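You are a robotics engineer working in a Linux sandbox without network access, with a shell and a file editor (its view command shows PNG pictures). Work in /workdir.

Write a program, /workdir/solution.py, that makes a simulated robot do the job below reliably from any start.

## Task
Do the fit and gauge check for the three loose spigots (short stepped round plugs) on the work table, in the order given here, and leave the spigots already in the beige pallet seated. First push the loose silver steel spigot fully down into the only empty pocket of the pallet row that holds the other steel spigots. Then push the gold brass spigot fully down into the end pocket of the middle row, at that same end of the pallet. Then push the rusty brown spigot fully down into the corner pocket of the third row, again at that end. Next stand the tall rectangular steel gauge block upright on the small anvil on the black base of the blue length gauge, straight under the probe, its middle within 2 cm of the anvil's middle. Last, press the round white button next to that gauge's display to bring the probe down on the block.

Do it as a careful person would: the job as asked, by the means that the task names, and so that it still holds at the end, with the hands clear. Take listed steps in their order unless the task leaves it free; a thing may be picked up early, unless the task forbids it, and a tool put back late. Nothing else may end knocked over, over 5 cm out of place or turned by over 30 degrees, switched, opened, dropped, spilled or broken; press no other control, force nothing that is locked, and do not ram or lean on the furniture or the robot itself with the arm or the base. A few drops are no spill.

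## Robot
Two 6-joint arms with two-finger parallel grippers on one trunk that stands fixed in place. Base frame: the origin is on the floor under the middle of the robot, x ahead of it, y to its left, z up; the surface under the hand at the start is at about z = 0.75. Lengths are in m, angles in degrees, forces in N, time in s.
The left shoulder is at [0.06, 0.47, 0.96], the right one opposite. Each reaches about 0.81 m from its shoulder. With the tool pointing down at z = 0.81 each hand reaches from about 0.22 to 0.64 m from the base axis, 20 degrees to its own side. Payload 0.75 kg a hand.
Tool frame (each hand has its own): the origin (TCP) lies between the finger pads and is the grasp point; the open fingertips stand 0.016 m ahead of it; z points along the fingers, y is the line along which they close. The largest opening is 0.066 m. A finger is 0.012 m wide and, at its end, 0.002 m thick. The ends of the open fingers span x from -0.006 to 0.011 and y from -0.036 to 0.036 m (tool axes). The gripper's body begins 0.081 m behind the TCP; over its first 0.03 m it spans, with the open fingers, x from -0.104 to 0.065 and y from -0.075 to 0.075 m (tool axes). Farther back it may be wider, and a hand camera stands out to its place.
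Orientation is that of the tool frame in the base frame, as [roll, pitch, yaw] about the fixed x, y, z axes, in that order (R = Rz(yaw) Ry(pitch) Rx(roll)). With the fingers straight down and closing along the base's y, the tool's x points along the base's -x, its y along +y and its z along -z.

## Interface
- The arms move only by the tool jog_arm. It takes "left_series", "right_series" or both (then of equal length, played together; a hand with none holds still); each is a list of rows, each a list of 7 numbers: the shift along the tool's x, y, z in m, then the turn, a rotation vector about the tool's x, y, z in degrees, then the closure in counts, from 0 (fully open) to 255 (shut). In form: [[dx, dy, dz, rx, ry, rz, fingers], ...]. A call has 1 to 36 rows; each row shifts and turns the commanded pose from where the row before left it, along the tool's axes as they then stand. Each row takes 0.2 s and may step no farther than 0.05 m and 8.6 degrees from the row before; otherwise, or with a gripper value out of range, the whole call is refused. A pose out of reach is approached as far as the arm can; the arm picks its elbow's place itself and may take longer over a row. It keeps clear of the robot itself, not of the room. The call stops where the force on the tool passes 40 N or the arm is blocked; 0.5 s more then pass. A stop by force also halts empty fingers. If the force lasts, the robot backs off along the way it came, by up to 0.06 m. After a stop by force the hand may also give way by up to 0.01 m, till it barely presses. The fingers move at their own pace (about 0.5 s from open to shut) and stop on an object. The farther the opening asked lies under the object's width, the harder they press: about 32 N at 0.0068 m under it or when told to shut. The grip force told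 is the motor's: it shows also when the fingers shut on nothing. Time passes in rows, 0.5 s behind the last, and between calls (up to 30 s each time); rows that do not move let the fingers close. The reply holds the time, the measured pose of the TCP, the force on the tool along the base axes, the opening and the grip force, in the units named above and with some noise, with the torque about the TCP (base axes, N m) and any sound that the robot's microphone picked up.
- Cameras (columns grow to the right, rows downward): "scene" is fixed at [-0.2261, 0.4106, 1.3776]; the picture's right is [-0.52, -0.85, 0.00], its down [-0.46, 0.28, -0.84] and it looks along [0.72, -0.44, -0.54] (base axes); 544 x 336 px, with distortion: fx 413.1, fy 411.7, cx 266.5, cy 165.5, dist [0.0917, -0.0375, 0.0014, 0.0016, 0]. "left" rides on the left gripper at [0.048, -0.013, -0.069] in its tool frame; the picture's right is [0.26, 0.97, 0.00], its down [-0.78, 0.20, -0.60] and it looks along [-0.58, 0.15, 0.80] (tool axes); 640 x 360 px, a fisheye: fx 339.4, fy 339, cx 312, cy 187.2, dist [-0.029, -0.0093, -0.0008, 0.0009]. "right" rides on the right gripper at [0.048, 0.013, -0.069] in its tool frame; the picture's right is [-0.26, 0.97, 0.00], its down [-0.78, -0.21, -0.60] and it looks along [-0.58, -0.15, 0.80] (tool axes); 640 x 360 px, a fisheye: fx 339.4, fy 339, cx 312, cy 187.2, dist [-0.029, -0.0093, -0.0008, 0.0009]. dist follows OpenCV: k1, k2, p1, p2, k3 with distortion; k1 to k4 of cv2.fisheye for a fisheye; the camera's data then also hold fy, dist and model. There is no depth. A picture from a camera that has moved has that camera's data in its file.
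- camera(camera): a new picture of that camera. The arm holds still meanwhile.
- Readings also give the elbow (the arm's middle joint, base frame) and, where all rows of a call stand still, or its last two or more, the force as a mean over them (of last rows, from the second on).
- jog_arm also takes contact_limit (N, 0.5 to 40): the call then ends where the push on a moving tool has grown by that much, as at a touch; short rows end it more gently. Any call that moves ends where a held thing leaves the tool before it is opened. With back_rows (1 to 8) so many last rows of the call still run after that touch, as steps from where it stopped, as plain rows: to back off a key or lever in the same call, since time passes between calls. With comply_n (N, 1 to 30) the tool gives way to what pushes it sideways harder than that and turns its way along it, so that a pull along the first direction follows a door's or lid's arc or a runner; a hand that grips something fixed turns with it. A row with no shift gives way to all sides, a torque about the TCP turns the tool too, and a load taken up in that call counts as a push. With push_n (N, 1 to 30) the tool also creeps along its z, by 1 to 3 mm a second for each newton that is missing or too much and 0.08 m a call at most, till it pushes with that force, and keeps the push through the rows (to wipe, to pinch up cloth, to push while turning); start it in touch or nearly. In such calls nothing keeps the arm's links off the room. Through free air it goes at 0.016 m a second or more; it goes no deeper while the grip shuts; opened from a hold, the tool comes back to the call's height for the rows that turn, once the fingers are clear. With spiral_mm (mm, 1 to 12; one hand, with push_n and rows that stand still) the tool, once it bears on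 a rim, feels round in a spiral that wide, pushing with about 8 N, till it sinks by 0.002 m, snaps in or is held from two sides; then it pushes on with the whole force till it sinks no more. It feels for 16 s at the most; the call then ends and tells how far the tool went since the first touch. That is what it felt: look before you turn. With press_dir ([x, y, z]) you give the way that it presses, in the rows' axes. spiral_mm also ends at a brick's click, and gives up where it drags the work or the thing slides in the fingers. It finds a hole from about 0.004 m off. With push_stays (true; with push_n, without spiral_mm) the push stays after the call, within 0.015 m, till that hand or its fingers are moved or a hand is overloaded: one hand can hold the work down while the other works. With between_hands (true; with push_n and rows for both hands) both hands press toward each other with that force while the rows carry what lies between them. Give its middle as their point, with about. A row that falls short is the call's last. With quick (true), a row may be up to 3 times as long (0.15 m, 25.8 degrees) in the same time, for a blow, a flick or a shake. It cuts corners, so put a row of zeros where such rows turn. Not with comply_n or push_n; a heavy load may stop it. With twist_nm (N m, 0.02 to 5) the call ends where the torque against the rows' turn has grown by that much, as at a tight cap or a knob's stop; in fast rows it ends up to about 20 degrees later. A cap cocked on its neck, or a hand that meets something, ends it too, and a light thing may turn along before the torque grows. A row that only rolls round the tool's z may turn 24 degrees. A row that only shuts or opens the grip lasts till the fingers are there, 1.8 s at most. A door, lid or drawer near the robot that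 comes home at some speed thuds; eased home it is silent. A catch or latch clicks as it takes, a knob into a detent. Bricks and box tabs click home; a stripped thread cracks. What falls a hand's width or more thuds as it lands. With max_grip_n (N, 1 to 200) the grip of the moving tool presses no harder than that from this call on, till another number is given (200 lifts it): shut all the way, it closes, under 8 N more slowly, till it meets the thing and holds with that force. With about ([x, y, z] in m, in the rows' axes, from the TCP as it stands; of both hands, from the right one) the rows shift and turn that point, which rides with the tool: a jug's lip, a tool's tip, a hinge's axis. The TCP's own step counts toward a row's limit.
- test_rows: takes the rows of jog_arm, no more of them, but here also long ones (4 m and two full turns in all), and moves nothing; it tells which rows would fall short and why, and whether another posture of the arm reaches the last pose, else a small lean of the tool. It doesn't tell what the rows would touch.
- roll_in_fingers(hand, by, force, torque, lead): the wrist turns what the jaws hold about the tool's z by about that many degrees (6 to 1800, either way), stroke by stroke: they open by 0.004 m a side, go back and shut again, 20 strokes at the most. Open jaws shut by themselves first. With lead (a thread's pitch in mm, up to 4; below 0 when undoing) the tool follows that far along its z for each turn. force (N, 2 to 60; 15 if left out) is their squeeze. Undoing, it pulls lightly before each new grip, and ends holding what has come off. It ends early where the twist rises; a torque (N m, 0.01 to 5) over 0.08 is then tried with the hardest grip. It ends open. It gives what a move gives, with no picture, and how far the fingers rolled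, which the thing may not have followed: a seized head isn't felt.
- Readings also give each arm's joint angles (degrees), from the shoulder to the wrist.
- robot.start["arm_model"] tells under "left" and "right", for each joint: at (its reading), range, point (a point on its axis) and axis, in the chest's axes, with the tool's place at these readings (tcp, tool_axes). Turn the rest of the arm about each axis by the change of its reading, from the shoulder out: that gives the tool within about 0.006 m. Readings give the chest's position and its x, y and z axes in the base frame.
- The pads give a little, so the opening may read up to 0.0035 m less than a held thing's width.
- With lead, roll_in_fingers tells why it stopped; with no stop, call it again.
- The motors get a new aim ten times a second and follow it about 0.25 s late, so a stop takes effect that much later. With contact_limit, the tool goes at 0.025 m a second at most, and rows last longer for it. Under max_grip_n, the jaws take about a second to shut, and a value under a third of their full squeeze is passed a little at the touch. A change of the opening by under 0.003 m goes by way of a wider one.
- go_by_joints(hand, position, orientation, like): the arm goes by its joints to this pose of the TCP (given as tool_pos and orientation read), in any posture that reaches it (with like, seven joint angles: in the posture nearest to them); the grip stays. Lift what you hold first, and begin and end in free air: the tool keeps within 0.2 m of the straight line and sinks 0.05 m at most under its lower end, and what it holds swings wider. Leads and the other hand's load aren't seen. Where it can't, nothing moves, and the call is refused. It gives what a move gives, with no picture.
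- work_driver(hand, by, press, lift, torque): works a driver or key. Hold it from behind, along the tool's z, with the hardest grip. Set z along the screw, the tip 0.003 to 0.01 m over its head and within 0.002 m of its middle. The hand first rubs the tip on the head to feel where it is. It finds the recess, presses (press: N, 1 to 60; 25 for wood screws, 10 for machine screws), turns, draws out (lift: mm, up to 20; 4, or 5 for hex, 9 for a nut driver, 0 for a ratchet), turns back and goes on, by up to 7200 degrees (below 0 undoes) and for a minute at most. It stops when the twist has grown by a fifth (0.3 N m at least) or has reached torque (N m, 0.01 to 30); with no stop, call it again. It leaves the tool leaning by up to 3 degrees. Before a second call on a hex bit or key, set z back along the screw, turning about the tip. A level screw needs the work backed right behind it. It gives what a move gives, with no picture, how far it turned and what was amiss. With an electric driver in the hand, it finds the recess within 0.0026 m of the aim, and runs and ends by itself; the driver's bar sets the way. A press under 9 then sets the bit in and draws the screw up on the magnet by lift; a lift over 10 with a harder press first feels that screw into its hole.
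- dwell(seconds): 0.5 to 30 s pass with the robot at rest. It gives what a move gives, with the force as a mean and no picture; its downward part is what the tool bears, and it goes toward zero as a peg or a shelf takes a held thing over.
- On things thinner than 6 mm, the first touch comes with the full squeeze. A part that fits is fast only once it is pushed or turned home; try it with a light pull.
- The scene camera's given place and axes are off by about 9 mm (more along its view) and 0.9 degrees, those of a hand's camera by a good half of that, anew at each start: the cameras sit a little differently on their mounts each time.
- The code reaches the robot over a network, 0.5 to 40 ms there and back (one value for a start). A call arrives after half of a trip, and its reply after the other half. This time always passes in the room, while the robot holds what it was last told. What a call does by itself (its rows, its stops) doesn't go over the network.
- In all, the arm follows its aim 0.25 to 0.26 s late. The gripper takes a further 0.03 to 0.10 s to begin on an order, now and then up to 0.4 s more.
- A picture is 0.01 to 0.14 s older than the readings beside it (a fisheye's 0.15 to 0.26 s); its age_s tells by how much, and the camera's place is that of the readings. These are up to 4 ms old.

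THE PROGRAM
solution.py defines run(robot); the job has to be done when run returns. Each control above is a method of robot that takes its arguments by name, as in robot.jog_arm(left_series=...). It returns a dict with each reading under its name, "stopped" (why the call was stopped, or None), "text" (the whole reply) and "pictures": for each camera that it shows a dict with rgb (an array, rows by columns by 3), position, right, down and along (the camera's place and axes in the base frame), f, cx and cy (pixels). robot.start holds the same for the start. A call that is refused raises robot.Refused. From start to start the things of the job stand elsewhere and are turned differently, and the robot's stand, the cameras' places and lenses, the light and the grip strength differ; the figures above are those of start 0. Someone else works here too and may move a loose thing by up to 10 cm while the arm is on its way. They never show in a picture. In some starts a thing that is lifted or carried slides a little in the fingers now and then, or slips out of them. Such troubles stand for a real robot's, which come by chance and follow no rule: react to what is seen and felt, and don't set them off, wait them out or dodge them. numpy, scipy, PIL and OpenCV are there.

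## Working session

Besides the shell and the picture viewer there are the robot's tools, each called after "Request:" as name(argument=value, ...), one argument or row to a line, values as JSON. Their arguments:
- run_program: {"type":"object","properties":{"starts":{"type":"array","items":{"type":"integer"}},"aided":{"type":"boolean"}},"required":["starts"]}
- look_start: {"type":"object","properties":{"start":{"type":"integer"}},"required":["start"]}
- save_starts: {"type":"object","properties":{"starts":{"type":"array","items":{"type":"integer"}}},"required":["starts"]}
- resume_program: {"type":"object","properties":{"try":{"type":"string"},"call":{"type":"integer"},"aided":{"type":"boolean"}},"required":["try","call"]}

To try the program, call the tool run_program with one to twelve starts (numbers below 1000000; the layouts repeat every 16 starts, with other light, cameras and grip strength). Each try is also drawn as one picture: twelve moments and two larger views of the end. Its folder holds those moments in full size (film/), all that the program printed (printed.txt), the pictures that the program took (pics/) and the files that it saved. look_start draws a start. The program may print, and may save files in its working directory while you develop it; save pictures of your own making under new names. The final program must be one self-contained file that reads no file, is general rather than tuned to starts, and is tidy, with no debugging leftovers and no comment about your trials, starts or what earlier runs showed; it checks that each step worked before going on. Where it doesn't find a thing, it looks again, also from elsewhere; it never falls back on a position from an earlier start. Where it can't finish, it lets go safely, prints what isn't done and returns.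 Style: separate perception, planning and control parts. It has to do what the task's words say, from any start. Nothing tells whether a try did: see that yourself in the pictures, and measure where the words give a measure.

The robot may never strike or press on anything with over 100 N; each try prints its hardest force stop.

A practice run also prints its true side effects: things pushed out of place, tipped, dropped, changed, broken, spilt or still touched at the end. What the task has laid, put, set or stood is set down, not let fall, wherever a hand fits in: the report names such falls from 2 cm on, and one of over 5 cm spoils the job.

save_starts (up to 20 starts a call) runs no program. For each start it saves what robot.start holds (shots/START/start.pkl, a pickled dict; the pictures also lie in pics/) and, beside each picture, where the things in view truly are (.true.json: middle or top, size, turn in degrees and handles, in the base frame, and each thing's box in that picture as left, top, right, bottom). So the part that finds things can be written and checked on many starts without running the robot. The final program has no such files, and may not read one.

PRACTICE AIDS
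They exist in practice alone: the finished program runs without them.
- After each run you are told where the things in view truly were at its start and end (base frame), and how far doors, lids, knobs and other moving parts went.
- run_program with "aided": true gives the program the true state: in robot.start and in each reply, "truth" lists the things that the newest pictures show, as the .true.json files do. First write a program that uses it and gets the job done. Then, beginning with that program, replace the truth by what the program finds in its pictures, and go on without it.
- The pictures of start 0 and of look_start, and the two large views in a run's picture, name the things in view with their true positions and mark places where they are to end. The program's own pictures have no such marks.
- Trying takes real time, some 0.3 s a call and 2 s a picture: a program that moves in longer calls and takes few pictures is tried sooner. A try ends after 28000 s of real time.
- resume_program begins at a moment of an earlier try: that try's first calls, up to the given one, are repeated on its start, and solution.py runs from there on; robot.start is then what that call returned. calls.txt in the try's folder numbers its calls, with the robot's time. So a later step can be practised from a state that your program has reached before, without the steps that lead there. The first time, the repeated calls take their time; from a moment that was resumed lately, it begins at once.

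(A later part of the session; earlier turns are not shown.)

```bash
cd /workdir; cat src/b_perception.py
```

```text
# ======================================================================================
# Perception
# ======================================================================================
# An outline is an array with one row for each edge point: its place (3), its tangent (3)
# and its polarity: +1 where the side left of the tangent is the brighter one, -1 where
# it is the darker one, 0 where either may be.

Fit = namedtuple("Fit", "pose cov score seen")


def line_edge(a, b, step, polarity=0):
    a, b = np.array(a, float), np.array(b, float)
    count = max(2, round(np.linalg.norm(b - a) / step))
    along = (np.arange(count)[:, None] + 0.5) / count
    return np.c_[a + along * (b - a), np.tile(unit(b - a), (count, 1)), np.full(count, polarity)]


def circle_edge(centre, radius, count, polarity=0):
    angle = np.arange(count) * 2 * np.pi / count
    c, s, zero = np.cos(angle), np.sin(angle), np.zeros(count)
    return np.c_[centre + radius * np.c_[c, s, zero], -s, c, zero, zero + polarity]


def rectangle_edge(centre, half, z, step, polarity=0, corner=0.0):
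    """The straight parts of a level rectangle with rounded corners, anticlockwise."""
    a, b, c = half[0], half[1], corner
    sides = [(a, c - b, a, b - c), (a - c, b, c - a, b), (-a, b - c, -a, c - b), (c - a, -b, a - c, -b)]
    x, y = centre
    return np.vstack([line_edge((x + s[0], y + s[1], z), (x + s[2], y + s[3], z), step, polarity)
                      for s in sides])


def pallet_edges():
    edges = [rectangle_edge((0, 0), PALLET_HALF, PALLET_TOP, 0.007, 1, 0.004)]
    for pocket in itertools.product(POCKET_ROWS, POCKET_COLUMNS):
        edges.append(rectangle_edge(pocket, (POCKET_HALF,) * 2, PALLET_TOP, 0.005, -1, 0.005))
    edges = np.vstack(edges)
    to_column = np.abs(edges[:, 1, None] - POCKET_COLUMNS).min(1)
    return edges[(edges[:, 0] < POCKET_ROWS[2] + 0.02) | (to_column > 0.016)]


PALLET_EDGES = pallet_edges()
GAUGE_EDGES = np.vstack([rectangle_edge(DISPLAY_CENTRE, DISPLAY_HALF, PANEL_TOP, 0.003, 1, 0.001),
                         circle_edge(BUTTON, BUTTON_RADIUS, 28, 1)])


def pallet_outline(eye):
    return PALLET_EDGES


def gauge_outline(eye):
    return GAUGE_EDGES


def spigot_outline(eye):
    """The edges of a spigot that an eye, given in the spigot's frame, can see."""
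    distance, bearing = np.hypot(eye[0], eye[1]), np.arctan2(eye[1], eye[0])

    def rim(radius, z, count, open_to_eye):
        edge = circle_edge(z * UP, radius, count)
        return edge if open_to_eye else edge[edge[:, :2] @ eye[:2] > 1.1 * radius ** 2]

    flange = rim(FLANGE_RADIUS, FLANGE_HEIGHT, 36, eye[2] > FLANGE_HEIGHT)
    if eye[2] > FLANGE_HEIGHT:
        reach = min(1.0, (SPIGOT_HEIGHT - FLANGE_HEIGHT) / (eye[2] - FLANGE_HEIGHT))
        sight = flange[:, :2] + np.linspace(0, reach, 8)[:, None, None] * (eye[:2] - flange[:, :2])
        flange = flange[np.linalg.norm(sight, axis=2).min(0) > BOSS_RADIUS + 0.001]
    edges = [rim(TOP_RADIUS, SPIGOT_HEIGHT, 36, eye[2] > SPIGOT_HEIGHT), flange,
             rim(FLANGE_RADIUS, 0.0, 24, eye[2] < 0)]
    if distance > 2 * BOSS_RADIUS:
        for side in (-1, 1):
            foot = turn_z(bearing + side * np.arccos(BOSS_RADIUS / distance))[:, 0] * BOSS_RADIUS
            edges.append(line_edge(foot + 0.008 * UP, foot + 0.028 * UP, 0.004))
    return np.vstack(edges)


def block_outline(eye):
    """The edges of the gauge block that an eye, given in the block's frame, can see."""
    half = BLOCK_SIZE / 2
    middle = half[2] * UP
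    edges = []
    for axis, signs in itertools.product(range(3), itertools.product((-1, 1), repeat=2)):
        others = [k for k in range(3) if k != axis]
        if any(sign * (eye - middle)[k] > half[k] + 0.004 for k, sign in zip(others, signs)):
            centre, along = middle.copy(), np.eye(3)[axis] * (half[axis] - 0.002)
            centre[others] += half[others] * signs
            edges.append(line_edge(centre - along, centre + along, 0.005 if axis == 2 else 0.003))
    if eye[2] > BLOCK_SIZE[2] + 0.02:
        edges.append(rectangle_edge((0, 0), LABEL_HALF, BLOCK_SIZE[2], 0.003, 0, 0.0005))
    return np.vstack(edges)


def outline_of(name):
    return block_outline if name == BLOCK else spigot_outline


def finger_point(gap, side, across, outer, back):
    """A point of a finger in the tool frame: `back` behind its tip, on the camera's side
    (across 1) or the far one (across -1), on its inner (outer 0) or outer face (outer 1)."""
    x = across * (0.0049 + (0.197 if across > 0 else 0.371) * back)
    y = gap / 2 + (0.0021 + 0.446 * back if outer else 0.105 * back - 0.0002)
    return FINGERTIP + [x, side * y, -back]


def finger_edges(gap):
    """The fingers' silhouette as the hand's camera sees it, in the tool frame."""
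    edges = []
    for side in (-1, 1):
        for a, b, step in (((1, 1, 0.028), (1, 1, 0.002), 0.002), ((0.7, 0, 0), (-0.7, 0, 0), 0.0007),
                           ((-1, 0, 0.002), (-1, 0, 0.040), 0.002)):
            edges.append(line_edge(finger_point(gap, side, *a), finger_point(gap, side, *b), step, -side))
    return np.vstack(edges)


def edge_field(image):
    """For each pixel the direction of the brightness gradient (2) and the doubled direction of
    the colour gradient (2), as vectors that shrink to nothing where the edge is faint."""
    level = image.mean(2, keepdims=True) + 40
    gx, gy = (cv2.Sobel(image, cv2.CV_32F, *order) / (8 * level) for order in ((1, 0), (0, 1)))
    faint = 0.022 ** 2
    bx, by = gx.mean(2), gy.mean(2)
    signed = np.sqrt(bx * bx + by * by + faint)
    xx, yy, xy = (gx * gx).mean(2), (gy * gy).mean(2), (gx * gy).mean(2)
    unsigned = xx + yy + faint
    return np.dstack([bx / signed, by / signed, (xx - yy) / unsigned, 2 * xy / unsigned])


def expected_field(normals, polarity):
    """What edge_field holds on perfect edges with these normals."""
    x, y = normals.T
    free = polarity == 0
    return np.c_[x * polarity, y * polarity, (x * x - y * y) * free, 2 * x * y * free]


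def sample(image, uv):
    grid = np.asarray(uv, np.float32).reshape(-1, uv.shape[-2], 2)
    values = cv2.remap(image, grid, None, cv2.INTER_LINEAR, borderMode=cv2.BORDER_REPLICATE)
    return values.reshape(uv.shape[:-1] + image.shape[2:])


class View:
    """A picture with its lens, its camera's pose and a mask of the pixels that show the room."""

    def __init__(self, picture):
        self.rgb = cv2.GaussianBlur(np.asarray(picture["rgb"], np.float32), (0, 0), 0.7)
        self.field = edge_field(self.rgb)
        u, _, vt = np.linalg.svd(np.array([picture[k] for k in ("right", "down", "along")], float).T)
        self.pose = Pose(picture["position"], u @ vt)
        self.focal = np.array([picture["f"], picture.get("fy", picture["f"])], float)
        self.centre = np.array([picture["cx"], picture["cy"]], float)
        self.dist = np.r_[picture.get("dist", []), np.zeros(5)]
        self.fisheye = picture.get("model") == "fisheye"
        self.free = np.zeros(self.rgb.shape[:2], np.float32)
        self.free[3:-3, 3:-3] = 1

    def pixels(self, points):
        """Pixels of points that are given in the camera's frame."""
        k, xy, z = self.dist, points[..., :2], points[..., 2:]
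        off_axis = np.linalg.norm(xy, axis=-1, keepdims=True) + 1e-12
        angle = np.arctan2(off_axis, z)
        if self.fisheye:
            a2 = np.minimum(angle, 1.4) ** 2
            flat = xy / off_axis * angle * (1 + a2 * (k[0] + a2 * (k[1] + a2 * (k[2] + a2 * k[3]))))
        else:
            flat = xy / off_axis * np.tan(np.minimum(angle, 1.4))
            r2 = np.minimum((flat ** 2).sum(-1, keepdims=True), 1.5)
            skew = k[[3, 2]]
            flat = flat * (1 + r2 * (k[0] + r2 * (k[1] + r2 * k[4])) + 2 * (flat @ skew)[..., None]) + r2 * skew
        return flat * self.focal + self.centre

    def project(self, points):
        return self.pixels(self.pose.local(points))

    def shows(self, points):
        return sample(self.free, self.project(np.atleast_2d(points))) > 0.99

    def hide(self, points, margin):
        """Masks the convex hull of these points."""
        hull = cv2.convexHull(np.round(np.clip(self.project(points), -2000, 2000)).astype(np.int32))
        cv2.fillConvexPoly(self.free, hull, 0)
        cv2.polylines(self.free, [hull], True, 0, 2 * margin + 1)

    def hide_fingers(self, tool, gap):
        for side in (-1, 1):
            for backs in ((0, 0.015, 0.032), (0.032, 0.045, 0.06, 0.075)):
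                corners = itertools.product((-1, 1), (0, 1), backs)
                self.hide(tool([finger_point(gap, side, *corner) for corner in corners]), 5)

    def edge_pixels(self, pose, edges):
        """Pixels and picture normals (left of the tangent) of an outline at a pose."""
        uv = self.project(pose(edges[:, :3]))
        tangent = unit(self.project(pose(edges[:, :3] + 1e-4 * edges[:, 3:6])) - uv)
        return uv, np.c_[tangent[:, 1], -tangent[:, 0]]

    def plan(self, z, corner, shape, cell):
        """The picture laid onto the level plane at z, and its mask: columns run along x."""
        x, y = np.meshgrid(*((np.arange(2 * n) - 0.5) * cell / 2 + c for n, c in zip(shape, corner)))
        uv = self.project(np.dstack([x, y, np.full_like(x, z)]))
        image, free = (cv2.resize(sample(layer, uv), tuple(shape), interpolation=cv2.INTER_AREA)
                       for layer in (self.rgb, self.free))
        return image, cv2.erode((free > 0.99).astype(np.float32), np.ones((3, 3)))


def nearest_edges(view, uv, normals, polarity, reach):
    """For each point the offset along its normal to the likeliest edge, and whether it has one."""
    steps = np.arange(-reach - 1.5, reach + 1.6, 0.5)
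    track = uv[:, None] + steps[None, :, None] * normals[:, None]
    profile = sample(view.rgb, track)
    rise = profile[:, 4:] - profile[:, :-4]
    rise = np.where(polarity[:, None] == 0, np.sqrt((rise ** 2).mean(2)), polarity[:, None] * rise.mean(2))
    grey = profile.mean(2)
    contrast = np.maximum(rise, 0) / (grey[:, 2:-2] + 40)
    before, here, after = rise[:, :-2], rise[:, 1:-1], rise[:, 2:]
    offsets, contrast = steps[3:-3], contrast[:, 1:-1]
    usable = (here >= before) & (here > after) & (sample(view.free, track[:, 3:-3]) > 0.99)
    merit = usable * contrast / (contrast + 0.1) * np.exp(-0.5 * (offsets / reach) ** 2)
    best = np.arange(len(uv)), merit.argmax(1)
    bend = np.minimum(before[best] - 2 * here[best] + after[best], -1e-6)
    return offsets[best[1]] + 0.25 * (before[best] - after[best]) / bend, usable[best] & (contrast[best] > 0.025)


def agreement(view, outline, pose):
    """How well the picture's edges follow an outline (1 at best), and the share of it in view."""
    edges = outline(pose.local(view.pose.p))
    uv, normals = view.edge_pixels(pose, edges)
    shown = sample(view.free, uv) > 0.99
    match = (sample(view.field, uv) * expected_field(normals, edges[:, 6])).sum(1)
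    return float(match[shown].sum() / max(shown.sum(), 12)), float(shown.mean())


def fit_outline(view, outline, guess, cov, reaches):
    """Pulls an outline onto the picture's edges, searching ever fewer pixels away from it."""
    prior, pose = np.linalg.inv(cov), guess
    for reach in reaches:
        edges = outline(pose.local(view.pose.p))
        uv, normals = view.edge_pixels(pose, edges)
        offsets, found = nearest_edges(view, uv, normals, edges[:, 6], reach)
        found &= sample(view.free, uv) > 0.99
        target = (uv * normals).sum(1) + offsets
        noise = max(0.4, reach / 4)
        for _ in range(4):
            points = pose(edges[:, :3])
            nudged = points + 1e-5 * np.vstack([np.zeros(3), pose.R.T])[:, None]
            across = (view.project(nudged) * normals).sum(2)
            slope = (across[1:] - across[0]).T / 1e-5
            jacobian = np.c_[slope, np.cross(edges[:, :3], slope)]
            error = target - across[0]
            weighted = jacobian.T * found / (noise * (1 + (error / noise) ** 2 / 2)) ** 2
            information = weighted @ jacobian + prior
            pose = pose.stepped(np.linalg.solve(information, weighted @ error + prior @ pose.step_to(guess)))
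    return Fit(pose, np.linalg.inv(information), *agreement(view, outline, pose))


def search(view, edges, area, cell, yaws, count, level=TABLE_Z):
    """Poses within an area (two corners) at which level edges best match the view from above."""
    pad = int(np.linalg.norm(edges[:, :2], axis=1).max() / cell) + 2
    shape = np.ceil((np.array(area[1]) - area[0]) / cell).astype(int) + 2 * pad + 1
    image, free = view.plan(level + edges[:, 2].mean(), np.array(area[0]) - pad * cell, shape, cell)
    field = cv2.GaussianBlur(edge_field(cv2.GaussianBlur(image, (0, 0), 0.6)) * free[..., None], (0, 0), 0.6)
    scores = []
    for yaw in yaws:
        turn = turn_z(yaw).T
        column, row = np.round((edges[:, :3] @ turn)[:, :2] / cell).astype(int).T + pad
        pattern = np.zeros((2 * pad + 1, 2 * pad + 1, 4), np.float32)
        np.add.at(pattern, (row, column), expected_field(np.cross(UP, edges[:, 3:6] @ turn)[:, :2], edges[:, 6]))
        scores.append(cv2.matchTemplate(field, pattern, cv2.TM_CCORR) / len(edges))
    best, which = np.max(scores, 0), np.argmax(scores, 0)
    rows, columns = np.nonzero((best == cv2.dilate(best, np.ones((7, 7)))) & (best > 0.06))
    order = np.argsort(-best[rows, columns])[:count]
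    return [Pose.standing(area[0][0] + c * cell, area[0][1] + r * cell, yaws[which[r, c]], level)
            for r, c in zip(rows[order], columns[order])]


def around(point, radius):
    return np.asarray(point[:2]) - radius, np.asarray(point[:2]) + radius


def best_of(fits, least_score):
    good = [fit for fit in fits if fit.score >= least_score]
    return max(good, key=lambda fit: fit.score * np.sqrt(fit.seen), default=None)


def locate_pallet(view, area, yaws):
    """The pallet's best fit in an area, or None."""
    fits = [fit_outline(view, pallet_outline, guess, spread(0.01, 0.02, 0.08, 0.05), (12, 8, 5, 3, 2, 2))
            for guess in search(view, PALLET_EDGES, area, 0.004, yaws, 5)]
    return best_of([fit for fit in fits if fit.seen > 0.2], 0.8 if view.fisheye else 0.55)


def colour_at(view, points):
    """The median colour at those of these points that the view shows."""
    shown = view.shows(points)
    if shown.sum() < 3:
        return np.ones(3)
    return np.median(sample(view.rgb, view.project(points[shown])), 0) + 1


def blueness(view, gauge):
    """How much bluer the gauge's panel is than its white button."""
    panel = colour_at(view, gauge(rectangle_edge((BUTTON[0], 0.002), (0.021, 0.054), PANEL_TOP, 0.005)[:, :3]))
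    button = colour_at(view, gauge(circle_edge(BUTTON, 0.004, 8)[:, :3]))
    return np.log(panel[2] / panel[0]) - np.log(button[2] / button[0])


def locate_gauge(view, area, yaws):
    """The gauge's best fit in an area, or None."""
    middle = Pose(BUTTON * [1, 0, 0])
    edges = np.c_[middle.local(GAUGE_EDGES[:, :3]), GAUGE_EDGES[:, 3:]]
    guesses = [pose * middle.inverse() for pose in search(view, edges, area, 0.0025, yaws, 12)]
    fits = [fit_outline(view, gauge_outline, guess, spread(0.005, 0.01, 0.02, 0.05), (6, 4, 3, 2, 2))
            for guess in guesses if blueness(view, guess) > 0.05]
    return best_of([fit for fit in fits if fit.seen > 0.7], 0.8)


SPIGOT_TOP_EDGES = circle_edge(SPIGOT_HEIGHT * UP, TOP_RADIUS, 48)
BLOCK_TOP_EDGES = np.vstack([rectangle_edge((0, 0), BLOCK_SIZE / 2, BLOCK_SIZE[2], 0.002, 0, 0.001),
                             rectangle_edge((0, 0), LABEL_HALF, BLOCK_SIZE[2], 0.003)])


def fit_standing(view, name, guess, doubt=0.003):
    """Fits a part that stands upright near the guess."""
    size = view.focal[0] / np.linalg.norm(guess.p - view.pose.p)
    reaches = np.clip(size * doubt * np.array([1, 0.7, 0.5, 0.3, 0.2]), 1.5, 20)
    return fit_outline(view, outline_of(name), guess,
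                       spread(doubt, 0.0005, 0.003, 0.1 if name == BLOCK else 0.001), reaches)


def spigot_kind(view, pose):
    """Names a spigot by the tint of its most coloured parts; the table around it counts as grey."""
    body = pose(np.vstack([circle_edge(z * UP, r, 16)[:, :3] for z, r in
                           ((0.03, 0.006), (0.03, 0.012), (0.02, 0.013), (0.012, 0.013), (0.004, 0.018))]))
    table = colour_at(view, pose(circle_edge((0, 0, 0), 0.04, 32)[:, :3]))
    colours = sample(view.rgb, view.project(body)) * table.mean() / table
    excess = (colours[:, :2] - colours[:, 2:]) / (colours.mean(1, keepdims=True) + 40)
    excess *= view.shows(body)[:, None]
    red, green = excess[excess[:, 0] >= np.percentile(excess[:, 0], 65)].mean(0)
    return SPIGOTS[0 if red < 0.18 else 1 if green > 0.49 * red else 2]


def locate_parts(view, area, is_open, level=TABLE_Z):
    """The upright parts in an area, by name. is_open tells where loose parts can stand."""
    fits = []
    for name, edges, yaws in ((SPIGOTS[0], SPIGOT_TOP_EDGES, [0.0]),
                              (BLOCK, BLOCK_TOP_EDGES, np.arange(0, 180, 6) * DEG)):
        guesses = [guess for guess in search(view, edges, area, 0.0015, yaws, 80, level) if is_open(guess.p)]
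        fits += [(name, fit_standing(view, name, guess)) for guess in guesses[:8]]
    parts, taken = {}, []
    for name, fit in sorted(fits, key=lambda entry: -entry[1].score):
        if fit.score < 0.4 or fit.seen < 0.6 or any(apart(fit.pose.p, p) < 0.03 for p in taken):
            continue
        taken.append(fit.pose.p)
        name = name if name == BLOCK else spigot_kind(view, fit.pose)
        if fit.score > (0.4 if name == SPIGOTS[2] else 0.5):
            parts.setdefault(name, fit)
    return parts


def fit_held(view, name, tool, grip):
    """Fits a part in the fingers, where it may have slid down or swung about the pads."""
    pads = Pose(tool(PAD), tool.R)
    part = pads.inverse() * tool * grip
    lever = np.block([[part.R.T, part.R.T @ np.cross(np.eye(3), part.p).T], [np.zeros((3, 3)), part.R.T]])
    cov = lever @ np.diag(np.square([0.003, 0.0007, 0.003, 0.02, 0.1, 0.02])) @ lever.T
    best = None
    for swing, slide in itertools.product((0, -0.25, 0.25, -0.5, 0.5), (0, 0.005, 0.01)):
        guess = (pads * Pose(R=turn_y(swing)) * part).shifted(-slide * UP)
        fit = fit_outline(view, outline_of(name), guess, cov, (12, 8, 5, 3, 2, 2))
        if best is None or fit.score > best.score + 0.03:
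            best = fit
        if best.score > 0.7:
            break
    return best


def locate_fingers(view, tool, gap):
    edges = finger_edges(gap)
    return best_of([fit_outline(view, lambda eye: edges, tool.stepped(np.r_[shift, 0, 0, 0, 0]),
                                spread(0.005, 0.006, 0.01, 0.01), (30, 20, 14, 9, 6, 4, 3, 2))
                    for shift in ((0, 0), (0.005, 0), (-0.005, 0), (0, 0.005), (0, -0.005))], 0.8)
```

```bash
cd /workdir; cat src/c_estimation.py src/d_planning.py
```

```text
# ======================================================================================
# Estimation
# ======================================================================================

Shot = namedtuple("Shot", "camera joints view")
WORK_AREA = ((0.15, -0.85), (0.95, 0.85))
FIXTURES = {"pallet": (pallet_outline, locate_pallet), "gauge": (gauge_outline, locate_gauge)}
ARM_DOUBT = np.r_[np.array([1, 1, 1, 3, 3, 3]) * DEG, 0.002, 0.002, 0.003]
ARM_DRIFT = np.r_[np.array([0.03, 0.03, 0.03, 0.08, 0.08, 0.08]) * DEG, 0.0002, 0.0002, 0.0002]
HAND_CAMERA_DOUBT = np.r_[0.004, 0.004, 0.006, [0.5 * DEG] * 3]
SCENE_CAMERA_DOUBT = np.r_[0.008, 0.008, 0.015, [1.0 * DEG] * 3]
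PLACE_DOUBT = np.array([0.05, 0.05, 0.2])


class World:
    """Where things are. One Kalman filter holds the places of the pallet and the gauge together
    with the errors of each arm (six joints and its foot) and of each camera's mount."""

    def __init__(self, start):
        doubts = {"left arm": ARM_DOUBT, "right arm": ARM_DOUBT, "left": HAND_CAMERA_DOUBT,
                  "right": HAND_CAMERA_DOUBT, "scene": SCENE_CAMERA_DOUBT,
                  "pallet": PLACE_DOUBT, "gauge": PLACE_DOUBT}
        ends = np.cumsum([len(doubt) for doubt in doubts.values()])
        self.slot = {key: np.arange(end - len(doubts[key]), end) for key, end in zip(doubts, ends)}
        self.state = np.zeros(ends[-1])
        self.cov = np.diag(np.concatenate(list(doubts.values())) ** 2)
        self.mounts = {camera: View(picture).pose for camera, picture in start["pictures"].items()}
        for hand in HANDS:
            self.mounts[hand] = tool_reading(start, hand).inverse() * self.mounts[hand]
        self.found = set()
        self.parts = {}
        self.filled = {}

    def tool(self, hand, joints, state=None):
        """The tool's true pose at these joint readings."""
        error = (self.state if state is None else state)[self.slot[hand + " arm"]]
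        return forward(hand, joints + error[:6]).shifted(error[6:])

    def readings_for(self, hand, tool):
        error = self.state[self.slot[hand + " arm"]]
        return backward(hand, tool.shifted(-error[6:])) - error[:6]

    def place(self, thing, state=None):
        return Pose.standing(*(self.state if state is None else state)[self.slot[thing]])

    def pocket(self, row, column):
        return self.place("pallet") * Pose((POCKET_ROWS[row], POCKET_COLUMNS[column], POCKET_FLOOR))

    def camera(self, shot, state):
        mount = self.mounts[shot.camera].stepped(state[self.slot[shot.camera]])
        return mount if shot.joints is None else self.tool(shot.camera, shot.joints, state) * mount

    def expected(self, shot, thing, state):
        """A thing's pose in the camera's frame, and how that changes with the state."""
        def relative(x):
            pose = self.tool(shot.camera, shot.joints, x) if thing == "fingers" else self.place(thing, x)
            return self.camera(shot, x).inverse() * pose

        pose = relative(state)
        return pose, np.array([pose.step_to(relative(state + d)) for d in 1e-6 * np.eye(len(state))]).T / 1e-6

    def learn(self, shot, thing, fit):
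        seen, state = shot.view.pose.inverse() * fit.pose, self.state
        noise = 4 * fit.cov + (spread(0.0003, 0.0003, 0.006, 0.006) if thing == "fingers" else 0)
        for _ in range(3):
            pose, slope = self.expected(shot, thing, state)
            gain = self.cov @ slope.T @ np.linalg.inv(slope @ self.cov @ slope.T + noise)
            state = self.state + gain @ (pose.step_to(seen) + slope @ (state - self.state))
        keep = np.eye(len(state)) - gain @ slope
        self.state, self.cov = state, keep @ self.cov @ keep.T + gain @ noise @ gain.T
        shot.view.pose = self.camera(shot, state)

    def shot(self, camera, picture):
        """Wraps a new picture and gives it its camera's true pose as far as that is known."""
        view, joints = View(picture), None
        if camera in HANDS:
            joints = backward(camera, view.pose * self.mounts[camera].inverse())
            slot = self.slot[camera + " arm"]
            self.cov[slot, slot] += ARM_DRIFT ** 2
        shot = Shot(camera, joints, view)
        view.pose = self.camera(shot, self.state)
        return shot

    def put(self, shot, thing, fit):
        """Takes up a fixture at a new place."""
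        slot = self.slot[thing]
        self.state[slot] = fit.pose.p[0], fit.pose.p[1], fit.pose.yaw
        self.cov[slot, :] = self.cov[:, slot] = 0
        self.cov[slot, slot] = PLACE_DOUBT ** 2
        self.found.add(thing)
        self.learn(shot, thing, fit)

    def discover(self, shot):
        """Searches a whole picture for the fixtures that haven't been found yet."""
        for thing, (_, locate) in FIXTURES.items():
            if thing not in self.found:
                fit = locate(shot.view, WORK_AREA, np.arange(-100, 101, 4) * DEG)
                if fit and fit.seen > 0.4:
                    self.put(shot, thing, fit)

    def track(self, shot):
        """Fits the known fixtures in a picture and learns from them. Returns those that it saw."""
        seen = []
        for thing, (outline, locate) in FIXTURES.items():
            view, place = shot.view, self.place(thing)
            share = agreement(view, outline, place)[1]
            if thing not in self.found or share < (0.04 if thing == "pallet" else 0.5):
                continue
            _, slope = self.expected(shot, thing, self.state)
            doubt = slope @ self.cov @ slope.T
            fit, moved = None, False
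            if np.trace(doubt[3:, 3:]) < (1.5 * DEG) ** 2:
                fit = best_of([fit_outline(view, outline, place, 25 * doubt, (10, 6, 4, 3, 2, 2))],
                              0.7 if view.fisheye else 0.55)
            if fit is None and share > 0.25:
                fit = locate(view, around(place.p, 0.12), place.yaw + np.arange(-16, 17, 4) * DEG)
                step = place.step_to(fit.pose) if fit else np.zeros(6)
                moved = step @ np.linalg.solve(doubt + spread(0.002, 0.002, 0.01, 0.01), step) > 40
            if fit and (not moved or fit.seen > 0.4):
                (self.put if moved else self.learn)(shot, thing, fit)
                seen.append(thing)
        return seen

    def is_open(self, point):
        """Whether a point lies on the open table, off the pallet and before the gauge's row."""
        return bool((np.abs(self.place("pallet").local(point)[:2]) > PALLET_HALF + 0.012).any()
                    and self.place("gauge").local(point)[0] < -0.135 and point[0] > 0.19)

    def note_parts(self, view, area):
        """Updates the loose parts from a view. Returns the fits of those that it shows."""
        fits = locate_parts(view, area, self.is_open)
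        for name, pose in list(self.parts.items()):
            inside = (pose.p[:2] > area[0]).all() and (pose.p[:2] < area[1]).all()
            if name not in fits and inside and view.fisheye and self.is_open(pose.p):
                fit = fit_standing(view, name, pose, 0.006)
                if fit.seen > 0.95 and fit.score < 0.35:
                    del self.parts[name]
        for name, fit in fits.items():
            if view.fisheye or name not in self.parts or apart(fit.pose.p, self.parts[name].p) > 0.02:
                self.parts[name] = Pose.standing(*fit.pose.p[:2], fit.pose.yaw)
        return fits

    def note_pockets(self, view):
        """Gathers evidence on which pockets hold a spigot."""
        for pocket in itertools.product(range(3), range(5)):
            pose = self.pocket(*pocket)
            if unit(view.pose.p - pose.p)[2] > 0.55 and agreement(view, spigot_outline, pose)[1] > 0.9:
                fit = fit_standing(view, SPIGOTS[0], pose, 0.002)
                self.filled.setdefault(pocket, []).append(fit.score)

    def is_filled(self, pocket):
        return pocket in self.filled and np.median(self.filled[pocket]) > 0.38


# ======================================================================================
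# Planning
# ======================================================================================

JOINT_RANGE = np.array([(-150, 150), (-95, 66), (36, 170), (-150, 150), (12, 118), (-168, 168)]) * DEG
HOVER = 0.07
Grasp = namedtuple("Grasp", "cost hand pick place")


def box_points(low, high, step=0.015):
    axes = [np.linspace(a, b, max(2, round((b - a) / step) + 1)) for a, b in zip(low, high)]
    points = np.array(list(itertools.product(*axes)))
    return points[(np.isclose(points, low) | np.isclose(points, high)).any(1)]


def gripper_points(gap):
    """Points on the gripper in the tool frame; the last 12 mm of the fingers are left out."""
    fingers = [finger_point(gap, *corner) for corner in
               itertools.product((-1, 1), (-1, 0, 1), (0, 1), (0.012, 0.02, 0.028, 0.036))]
    knuckles = [box_points((-0.025, gap / 2 + 0.005, -0.065), (0.028, gap / 2 + 0.035, -0.025)) * (1, side, 1)
                for side in (-1, 1)]
    rail = box_points((-0.033, -0.075, -0.095), (0.033, 0.075, -0.065))
    camera = box_points((0.04, -0.025, -0.105), (0.065, 0.025, -0.072), 0.01)
    bracket = [(x, y, z) for y in (-0.03, -0.01, 0.01, 0.03) for x, z in
               ((-0.05, -0.083), (-0.068, -0.083), (-0.086, -0.083), (-0.104, -0.083), (-0.115, -0.105),
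                (-0.1, -0.125), (-0.08, -0.14), (-0.06, -0.14))]
    return np.vstack([fingers, *knuckles, rail, camera, bracket])


def part_points(name):
    if name == BLOCK:
        return box_points(BLOCK_SIZE * (-0.5, -0.5, 0), BLOCK_SIZE * (0.5, 0.5, 1), 0.01)
    return np.vstack([circle_edge((0, 0, 0), FLANGE_RADIUS, 16), SPIGOT_TOP_EDGES[::4]])[:, :3]


def width_of(name):
    return BLOCK_SIZE[0] if name == BLOCK else 2 * BOSS_RADIUS


def open_gap(name):
    return width_of(name) + 0.02


class Room:
    """Everything that one hand has to keep clear of, as upright boxes with rounded corners."""

    def __init__(self, world, hand, without=None):
        self.hand, self.boxes, self.fragile = hand, [], []
        self.add(Pose(), (-2, -2, 0), (2, 2, TABLE_Z))
        self.add(Pose(), (-0.25, -0.63, 0), (0.18, 0.63, 0.835))
        for other in HANDS:
            self.add(Pose(SHOULDERS[other]), (-0.08, -0.08, -0.2), (0.08, 0.08, 0.05), 0.08)
            if other != hand:
                self.add(Pose(SHOULDERS[other]), (-0.2, -0.08, 0.1), (0.32, 0.08, 0.5))
        if "pallet" in world.found:
            self.add(world.place("pallet"), (*-PALLET_HALF, 0), (*PALLET_HALF, PALLET_TOP))
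            for pocket in filter(world.is_filled, world.filled):
                self.add_part(SPIGOTS[0], world.pocket(*pocket))
        if "gauge" in world.found:
            self.add_gauge(world.place("gauge"))
        for name, pose in world.parts.items():
            if name != without:
                self.add_part(name, pose)
        self.centres, self.turns, self.halves, self.rounding = map(np.array, zip(*self.boxes))

    def add(self, frame, low, high, rounding=0.0):
        low, high = np.array(low), np.array(high)
        self.boxes.append((frame((low + high) / 2), frame.R, (high - low) / 2, rounding))

    def add_part(self, name, pose):
        if name == BLOCK:
            self.add(pose, BLOCK_SIZE * (-0.5, -0.5, 0), BLOCK_SIZE * (0.5, 0.5, 1))
        else:
            self.add(pose, (-0.016, -0.016, 0), (0.016, 0.016, SPIGOT_HEIGHT), 0.016)
        self.fragile.append(pose.p)

    def add_gauge(self, gauge):
        for low, high in (((-0.06, -0.065, 0), (0.13, 0.065, ANVIL_TOP)),       # base
                          ((-0.125, -0.06, 0), (-0.06, 0.06, PANEL_TOP)),       # display panel
                          (BUTTON - (0.011, 0.011, 0.02), BUTTON + (0.011, 0.011, 0)),
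                          ((-0.004, -0.004, 0.145), (0.004, 0.004, 0.19)),      # probe
                          ((-0.025, -0.022, 0.185), (0.025, 0.022, 0.35)),      # head
                          ((0.025, -0.03, 0.21), (0.12, 0.03, 0.38)),           # the head's arm
                          ((0.075, -0.02, 0), (0.115, 0.02, 0.38)),             # column
                          ((-0.125, -0.47, 0), (0.07, -0.125, 0.06)),           # control box
                          ((-0.1, -0.47, 0), (0.07, -0.145, 0.1)),              # its controls
                          ((-0.12, 0.07, 0), (0.0, 0.24, 0.035)),               # fixture plate
                          ((0.07, -0.8, 0), (0.4, -0.3, 0.4))):                 # press
            self.add(gauge, low, high)
        self.fragile.append(gauge(BUTTON))

    def distances(self, points):
        """Each point's distance from the nearest box, below zero inside one."""
        q = np.abs((points[None] - self.centres[:, None]) @ self.turns) - self.halves[:, None]
        rounding = self.rounding[:, None]
        x, y = q[..., 0] + rounding, q[..., 1] + rounding
        level = np.hypot(np.maximum(x, 0), np.maximum(y, 0)) + np.minimum(np.maximum(x, y), 0) - rounding
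        return (np.hypot(np.maximum(level, 0), np.maximum(q[..., 2], 0))
                + np.minimum(np.maximum(level, q[..., 2]), 0)).min(0)

    def clearance(self, tool, body):
        """The least distance to the room from the forearm, the wrist and the body's points."""
        wrist = tool(-WRIST_TO_TOOL * UP)
        links = np.vstack([np.linspace(tool(-0.13 * UP), wrist, 4),
                           np.linspace(wrist, elbow_at(self.hand, backward(self.hand, tool)), 10)[1:8]])
        distances = self.distances(np.vstack([links, tool(body)]))
        return min(distances[:len(links)].min() - 0.04, distances[len(links):].min())


def posture_cost(hand, tool):
    """How awkward a pose is for the arm: near its limits, stretched out or with a straight wrist."""
    joints = backward(hand, tool)
    slack = np.minimum(joints - JOINT_RANGE[:, 0], JOINT_RANGE[:, 1] - joints)
    if slack.min() < 0:
        return np.inf
    return (np.maximum(1 - slack / (18 * DEG), 0) ** 2).sum() + 0.1 * joints[3] ** 2 + 0.03 * joints[5] ** 2


def pose_cost(room, tool, body, least=0.004, ample=0.02):
    cost = posture_cost(room.hand, tool)
    if cost == np.inf:
        return cost
    clearance = room.clearance(tool, body)
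    return np.inf if clearance < least else cost + 3 * max(1 - clearance / ample, 0) ** 2


def bearing(hand, point):
    return np.arctan2(point[1] - SHOULDERS[hand][1], point[0] - SHOULDERS[hand][0])


def aimed(azimuth, tilt, spin):
    """Tool axes with the fingers tilted from straight down toward an azimuth, spun about themselves."""
    return turn_z(azimuth) @ turn_y(np.pi - tilt) @ turn_z(spin)


def placed(turn, point, goal):
    """The tool pose with these axes that has one of its points at the goal."""
    return Pose(goal - turn @ point, turn)


def parked(hand):
    return Pose(SHOULDERS[hand] + (0.2, 0, 0.13), aimed(0, 0, 0))


def straight(start, end, stride=0.01):
    turn = turn_vector(start.R.T @ end.R)
    count = int(max(np.linalg.norm(end.p - start.p) / stride, np.linalg.norm(turn) / (4 * DEG))) + 1
    return [Pose(start.p + t * (end.p - start.p), start.R @ turn_by(t * turn))
            for t in np.linspace(0, 1, count + 1)[1:]]


def swing(hand, start, end):
    """The poses on the way when all joints turn evenly."""
    a, b = backward(hand, start), backward(hand, end)
    count = int(np.linalg.norm((b - a) * (0.55, 0.55, 0.45, 0.25, 0.25, 0.22)) / 0.028) + 1
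    return [forward(hand, joints) for joints in np.linspace(a, b, count + 1)[1:]]


def plan_route(room, start, end, body):
    """Legs through free air from one pose to another, or None."""
    hand = room.hand
    wanted = min(0.025, room.clearance(start, body) - 0.003, room.clearance(end, body) - 0.003)

    def withdrawn(tool, up, back):
        return tool.shifted(up * UP - back * turn_z(bearing(hand, tool.p))[:, 0])

    options = [[]]
    for up, back in ((0.05, 0), (0.03, 0.05), (0.1, 0), (0.08, 0.08), (0.16, 0.05), (0.1, 0.16)):
        a, b = withdrawn(start, up, back), withdrawn(end, up, back)
        options += [[b], [a], [a, b]]
    options += [[*stops[:1], parked(hand), *stops[1:]] for stops in options[::3]]
    for stops in options:
        if all(posture_cost(hand, stop) < np.inf for stop in stops):
            legs = [swing(hand, a, b) for a, b in zip([start] + stops, stops + [end])]
            if all(room.clearance(tool, body) >= wanted for leg in legs for tool in leg):
                return legs
    return None


def plan_viewpoint(room, camera, target, distance, spin, body):
    """A pose from which the hand's camera (a pose in the tool frame) sees the target from above,
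    with the hand spun by about `spin`; or None."""
    sight = camera.R @ unit(np.array([0.0, -0.2, 1.0]))
    options = []
    for offset, tilt, roll, far in itertools.product((-30, 0, 30), (0, 12, 24, 36, 48), range(-150, 151, 30),
                                                     (1, 1.25, 1.6)):
        turn = aimed(bearing(room.hand, target) + offset * DEG, tilt * DEG, roll * DEG)
        tool = placed(turn, camera.p + far * distance * sight, target)
        steepness = -(turn @ sight)[2]
        cost = (posture_cost(room.hand, tool) + 4 * (1 - steepness) + 2 * (far - 1)
                + wrapped((roll - offset) * DEG - spin) ** 2)
        if steepness > 0.5 and cost < np.inf:
            options.append((cost, tool))
    options.sort(key=lambda option: option[0])
    return next((tool for _, tool in options if room.clearance(tool, body) > 0.035), None)


def plan_carry(room, start, end, body, foot):
    """Legs that carry a part low and upright from one raised pose to another, if possible not
    over other things; or None. foot is the part's foot in the tool frame."""
    hand, a, b = room.hand, start(foot), end(foot)
    twist = np.arctan2(*(end.R @ start.R.T)[[1, 0], 0])
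    wanted = min(0.012, room.clearance(start, body) - 0.003, room.clearance(end, body) - 0.003)
    across = np.cross(UP, unit((b - a) * (1, 1, 0)))
    options = []
    for share, side, lift in itertools.product((0.25, 0.5, 0.75), (0, -0.04, 0.04, -0.08, 0.08, -0.13, 0.13),
                                               (0, 0.012, 0.025, 0.05)):
        middle = a + share * (b - a) + side * across
        corners = [a] + [np.r_[p[:2], max(a[2], b[2]) + lift] for p in (a, middle, b)] + [b]
        track = np.vstack([np.linspace(corners[1], corners[2], 12), np.linspace(corners[2], corners[3], 12)])
        passing = min(np.hypot(*(track - point)[:, :2].T).min() for point in room.fragile)
        cost = (apart(a, middle) + apart(middle, b) + 8 * lift + 10 * max(0.045 - passing, 0)
                + 0.01 * abs(share - 0.5))
        options.append((cost, share, corners))
    options.sort(key=lambda option: option[0])
    for _, share, corners in options[:50]:
        stops = [start] + [placed(turn_z(t * twist) @ start.R, foot, corner)
                           for t, corner in zip((0, share, 1), corners[1:4])] + [end]
        legs = [straight(p, q, 0.015) for p, q in zip(stops, stops[1:]) if np.abs(p.step_to(q)).max() > 0.001]
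        tools = [start] + [tool for leg in legs for tool in leg]
        joints = np.array([backward(hand, tool) for tool in tools])
        if ((joints > JOINT_RANGE[:, 0] - 3 * DEG).all() and (joints < JOINT_RANGE[:, 1] + 3 * DEG).all()
                and np.abs(np.diff(joints, axis=0)).max(initial=0) < 25 * DEG
                and all(room.clearance(tool, body) >= wanted for tool in tools)):
            return legs
    return None


def grip_point(name, pose):
    return pose((0.03 if name == BLOCK else 0.016) * UP)


def carry_height(world, goal):
    """How far over its goal a part is carried in: just over the pallet or the gauge's base."""
    if apart(goal.p, world.place("gauge").p) < 0.05:
        return 0.01
    return TABLE_Z + PALLET_TOP + 0.012 - goal.p[2]


def plan_grasp(world, name, pose, goal, busy_hand=None, keep_yaw=False):
    """The best way for either hand to take a part from its pose to the goal in one go, or None.
    The part may end at any yaw unless keep_yaw is set."""
    body, lift = gripper_points(open_gap(name)), carry_height(world, goal)
    rooms = {hand: Room(world, hand, name) for hand in HANDS}
    tilts = (0, 10, 20, 28, 35, 42, 46, 50, 54) if name == BLOCK else (0, 10, 18, 25, 32, 38, 44)
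    grasps = []
    for hand, tilt, spin in itertools.product(HANDS, np.array(tilts) * DEG, (0, np.pi)):
        def options(at, azimuths, above):
            tools = [placed(aimed(azimuth, tilt, spin), PAD, grip_point(name, at)) for azimuth in azimuths]
            costs = [pose_cost(rooms[hand], tool, body) for tool in tools]
            costs = [cost + 0.5 * pose_cost(rooms[hand], tool.shifted(above * UP), body) if cost < np.inf else cost
                     for cost, tool in zip(costs, tools)]
            return sorted((entry for entry in zip(costs, azimuths, tools) if entry[0] < np.inf),
                          key=lambda entry: entry[0])[:5]

        faces = np.arange(4) * np.pi / 2
        fan = np.array([0, -12, 12, -20, 20, -30, 30, -45, 45, -60, 60, -80, 80]) * DEG
        places = options(goal, goal.yaw + faces if keep_yaw else bearing(hand, goal.p) + fan, lift)
        picks = places and options(pose, pose.yaw + faces if name == BLOCK else bearing(hand, pose.p) + fan, HOVER)
        for pick, place in itertools.product(picks, places):
            cost = (pick[0] + place[0] + 2 * tilt ** 2 + 0.1 * wrapped(place[1] - pick[1]) ** 2
                    + 0.5 * (busy_hand not in (None, hand)))
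            grasps.append(Grasp(cost, hand, pick[2], place[2]))
    for grasp in sorted(grasps, key=lambda grasp: grasp.cost)[:25]:
        grip, end = grasp.pick.inverse() * pose, grasp.place.shifted(lift * UP)
        load = np.vstack([gripper_points(width_of(name)), grip(part_points(name))])
        if plan_carry(rooms[grasp.hand], grasp.pick.shifted(0.03 * UP), end, load, grip.p):
            return grasp
    return None


def plan_press(world, busy_hand):
    """The hand and the pose with which shut fingers best touch the gauge's button, or None."""
    gauge, body, options = world.place("gauge"), gripper_points(0), []
    for hand in HANDS:
        room = Room(world, hand)
        for offset, tilt, spin in itertools.product(range(-60, 61, 15), (0, 10, 20, 30, 40), (0, np.pi)):
            turn = aimed(bearing(hand, gauge(BUTTON)) + offset * DEG, tilt * DEG, spin)
            tool = placed(turn, FINGERTIP, gauge(BUTTON))
            cost = (pose_cost(room, tool.shifted(0.015 * UP), body, 0.012, 0.025)
                    + pose_cost(room, tool.shifted(0.05 * UP), body, 0.012, 0.03)
                    + (tilt * DEG) ** 2 + 0.5 * (hand != busy_hand))
            probe_way = np.hypot(*(tool(body) - gauge.p)[:, :2].T).min()
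            if cost < np.inf and probe_way > 0.02:
                options.append((cost, hand, tool))
    return min(options, key=lambda option: option[0])[1:] if options else None
```

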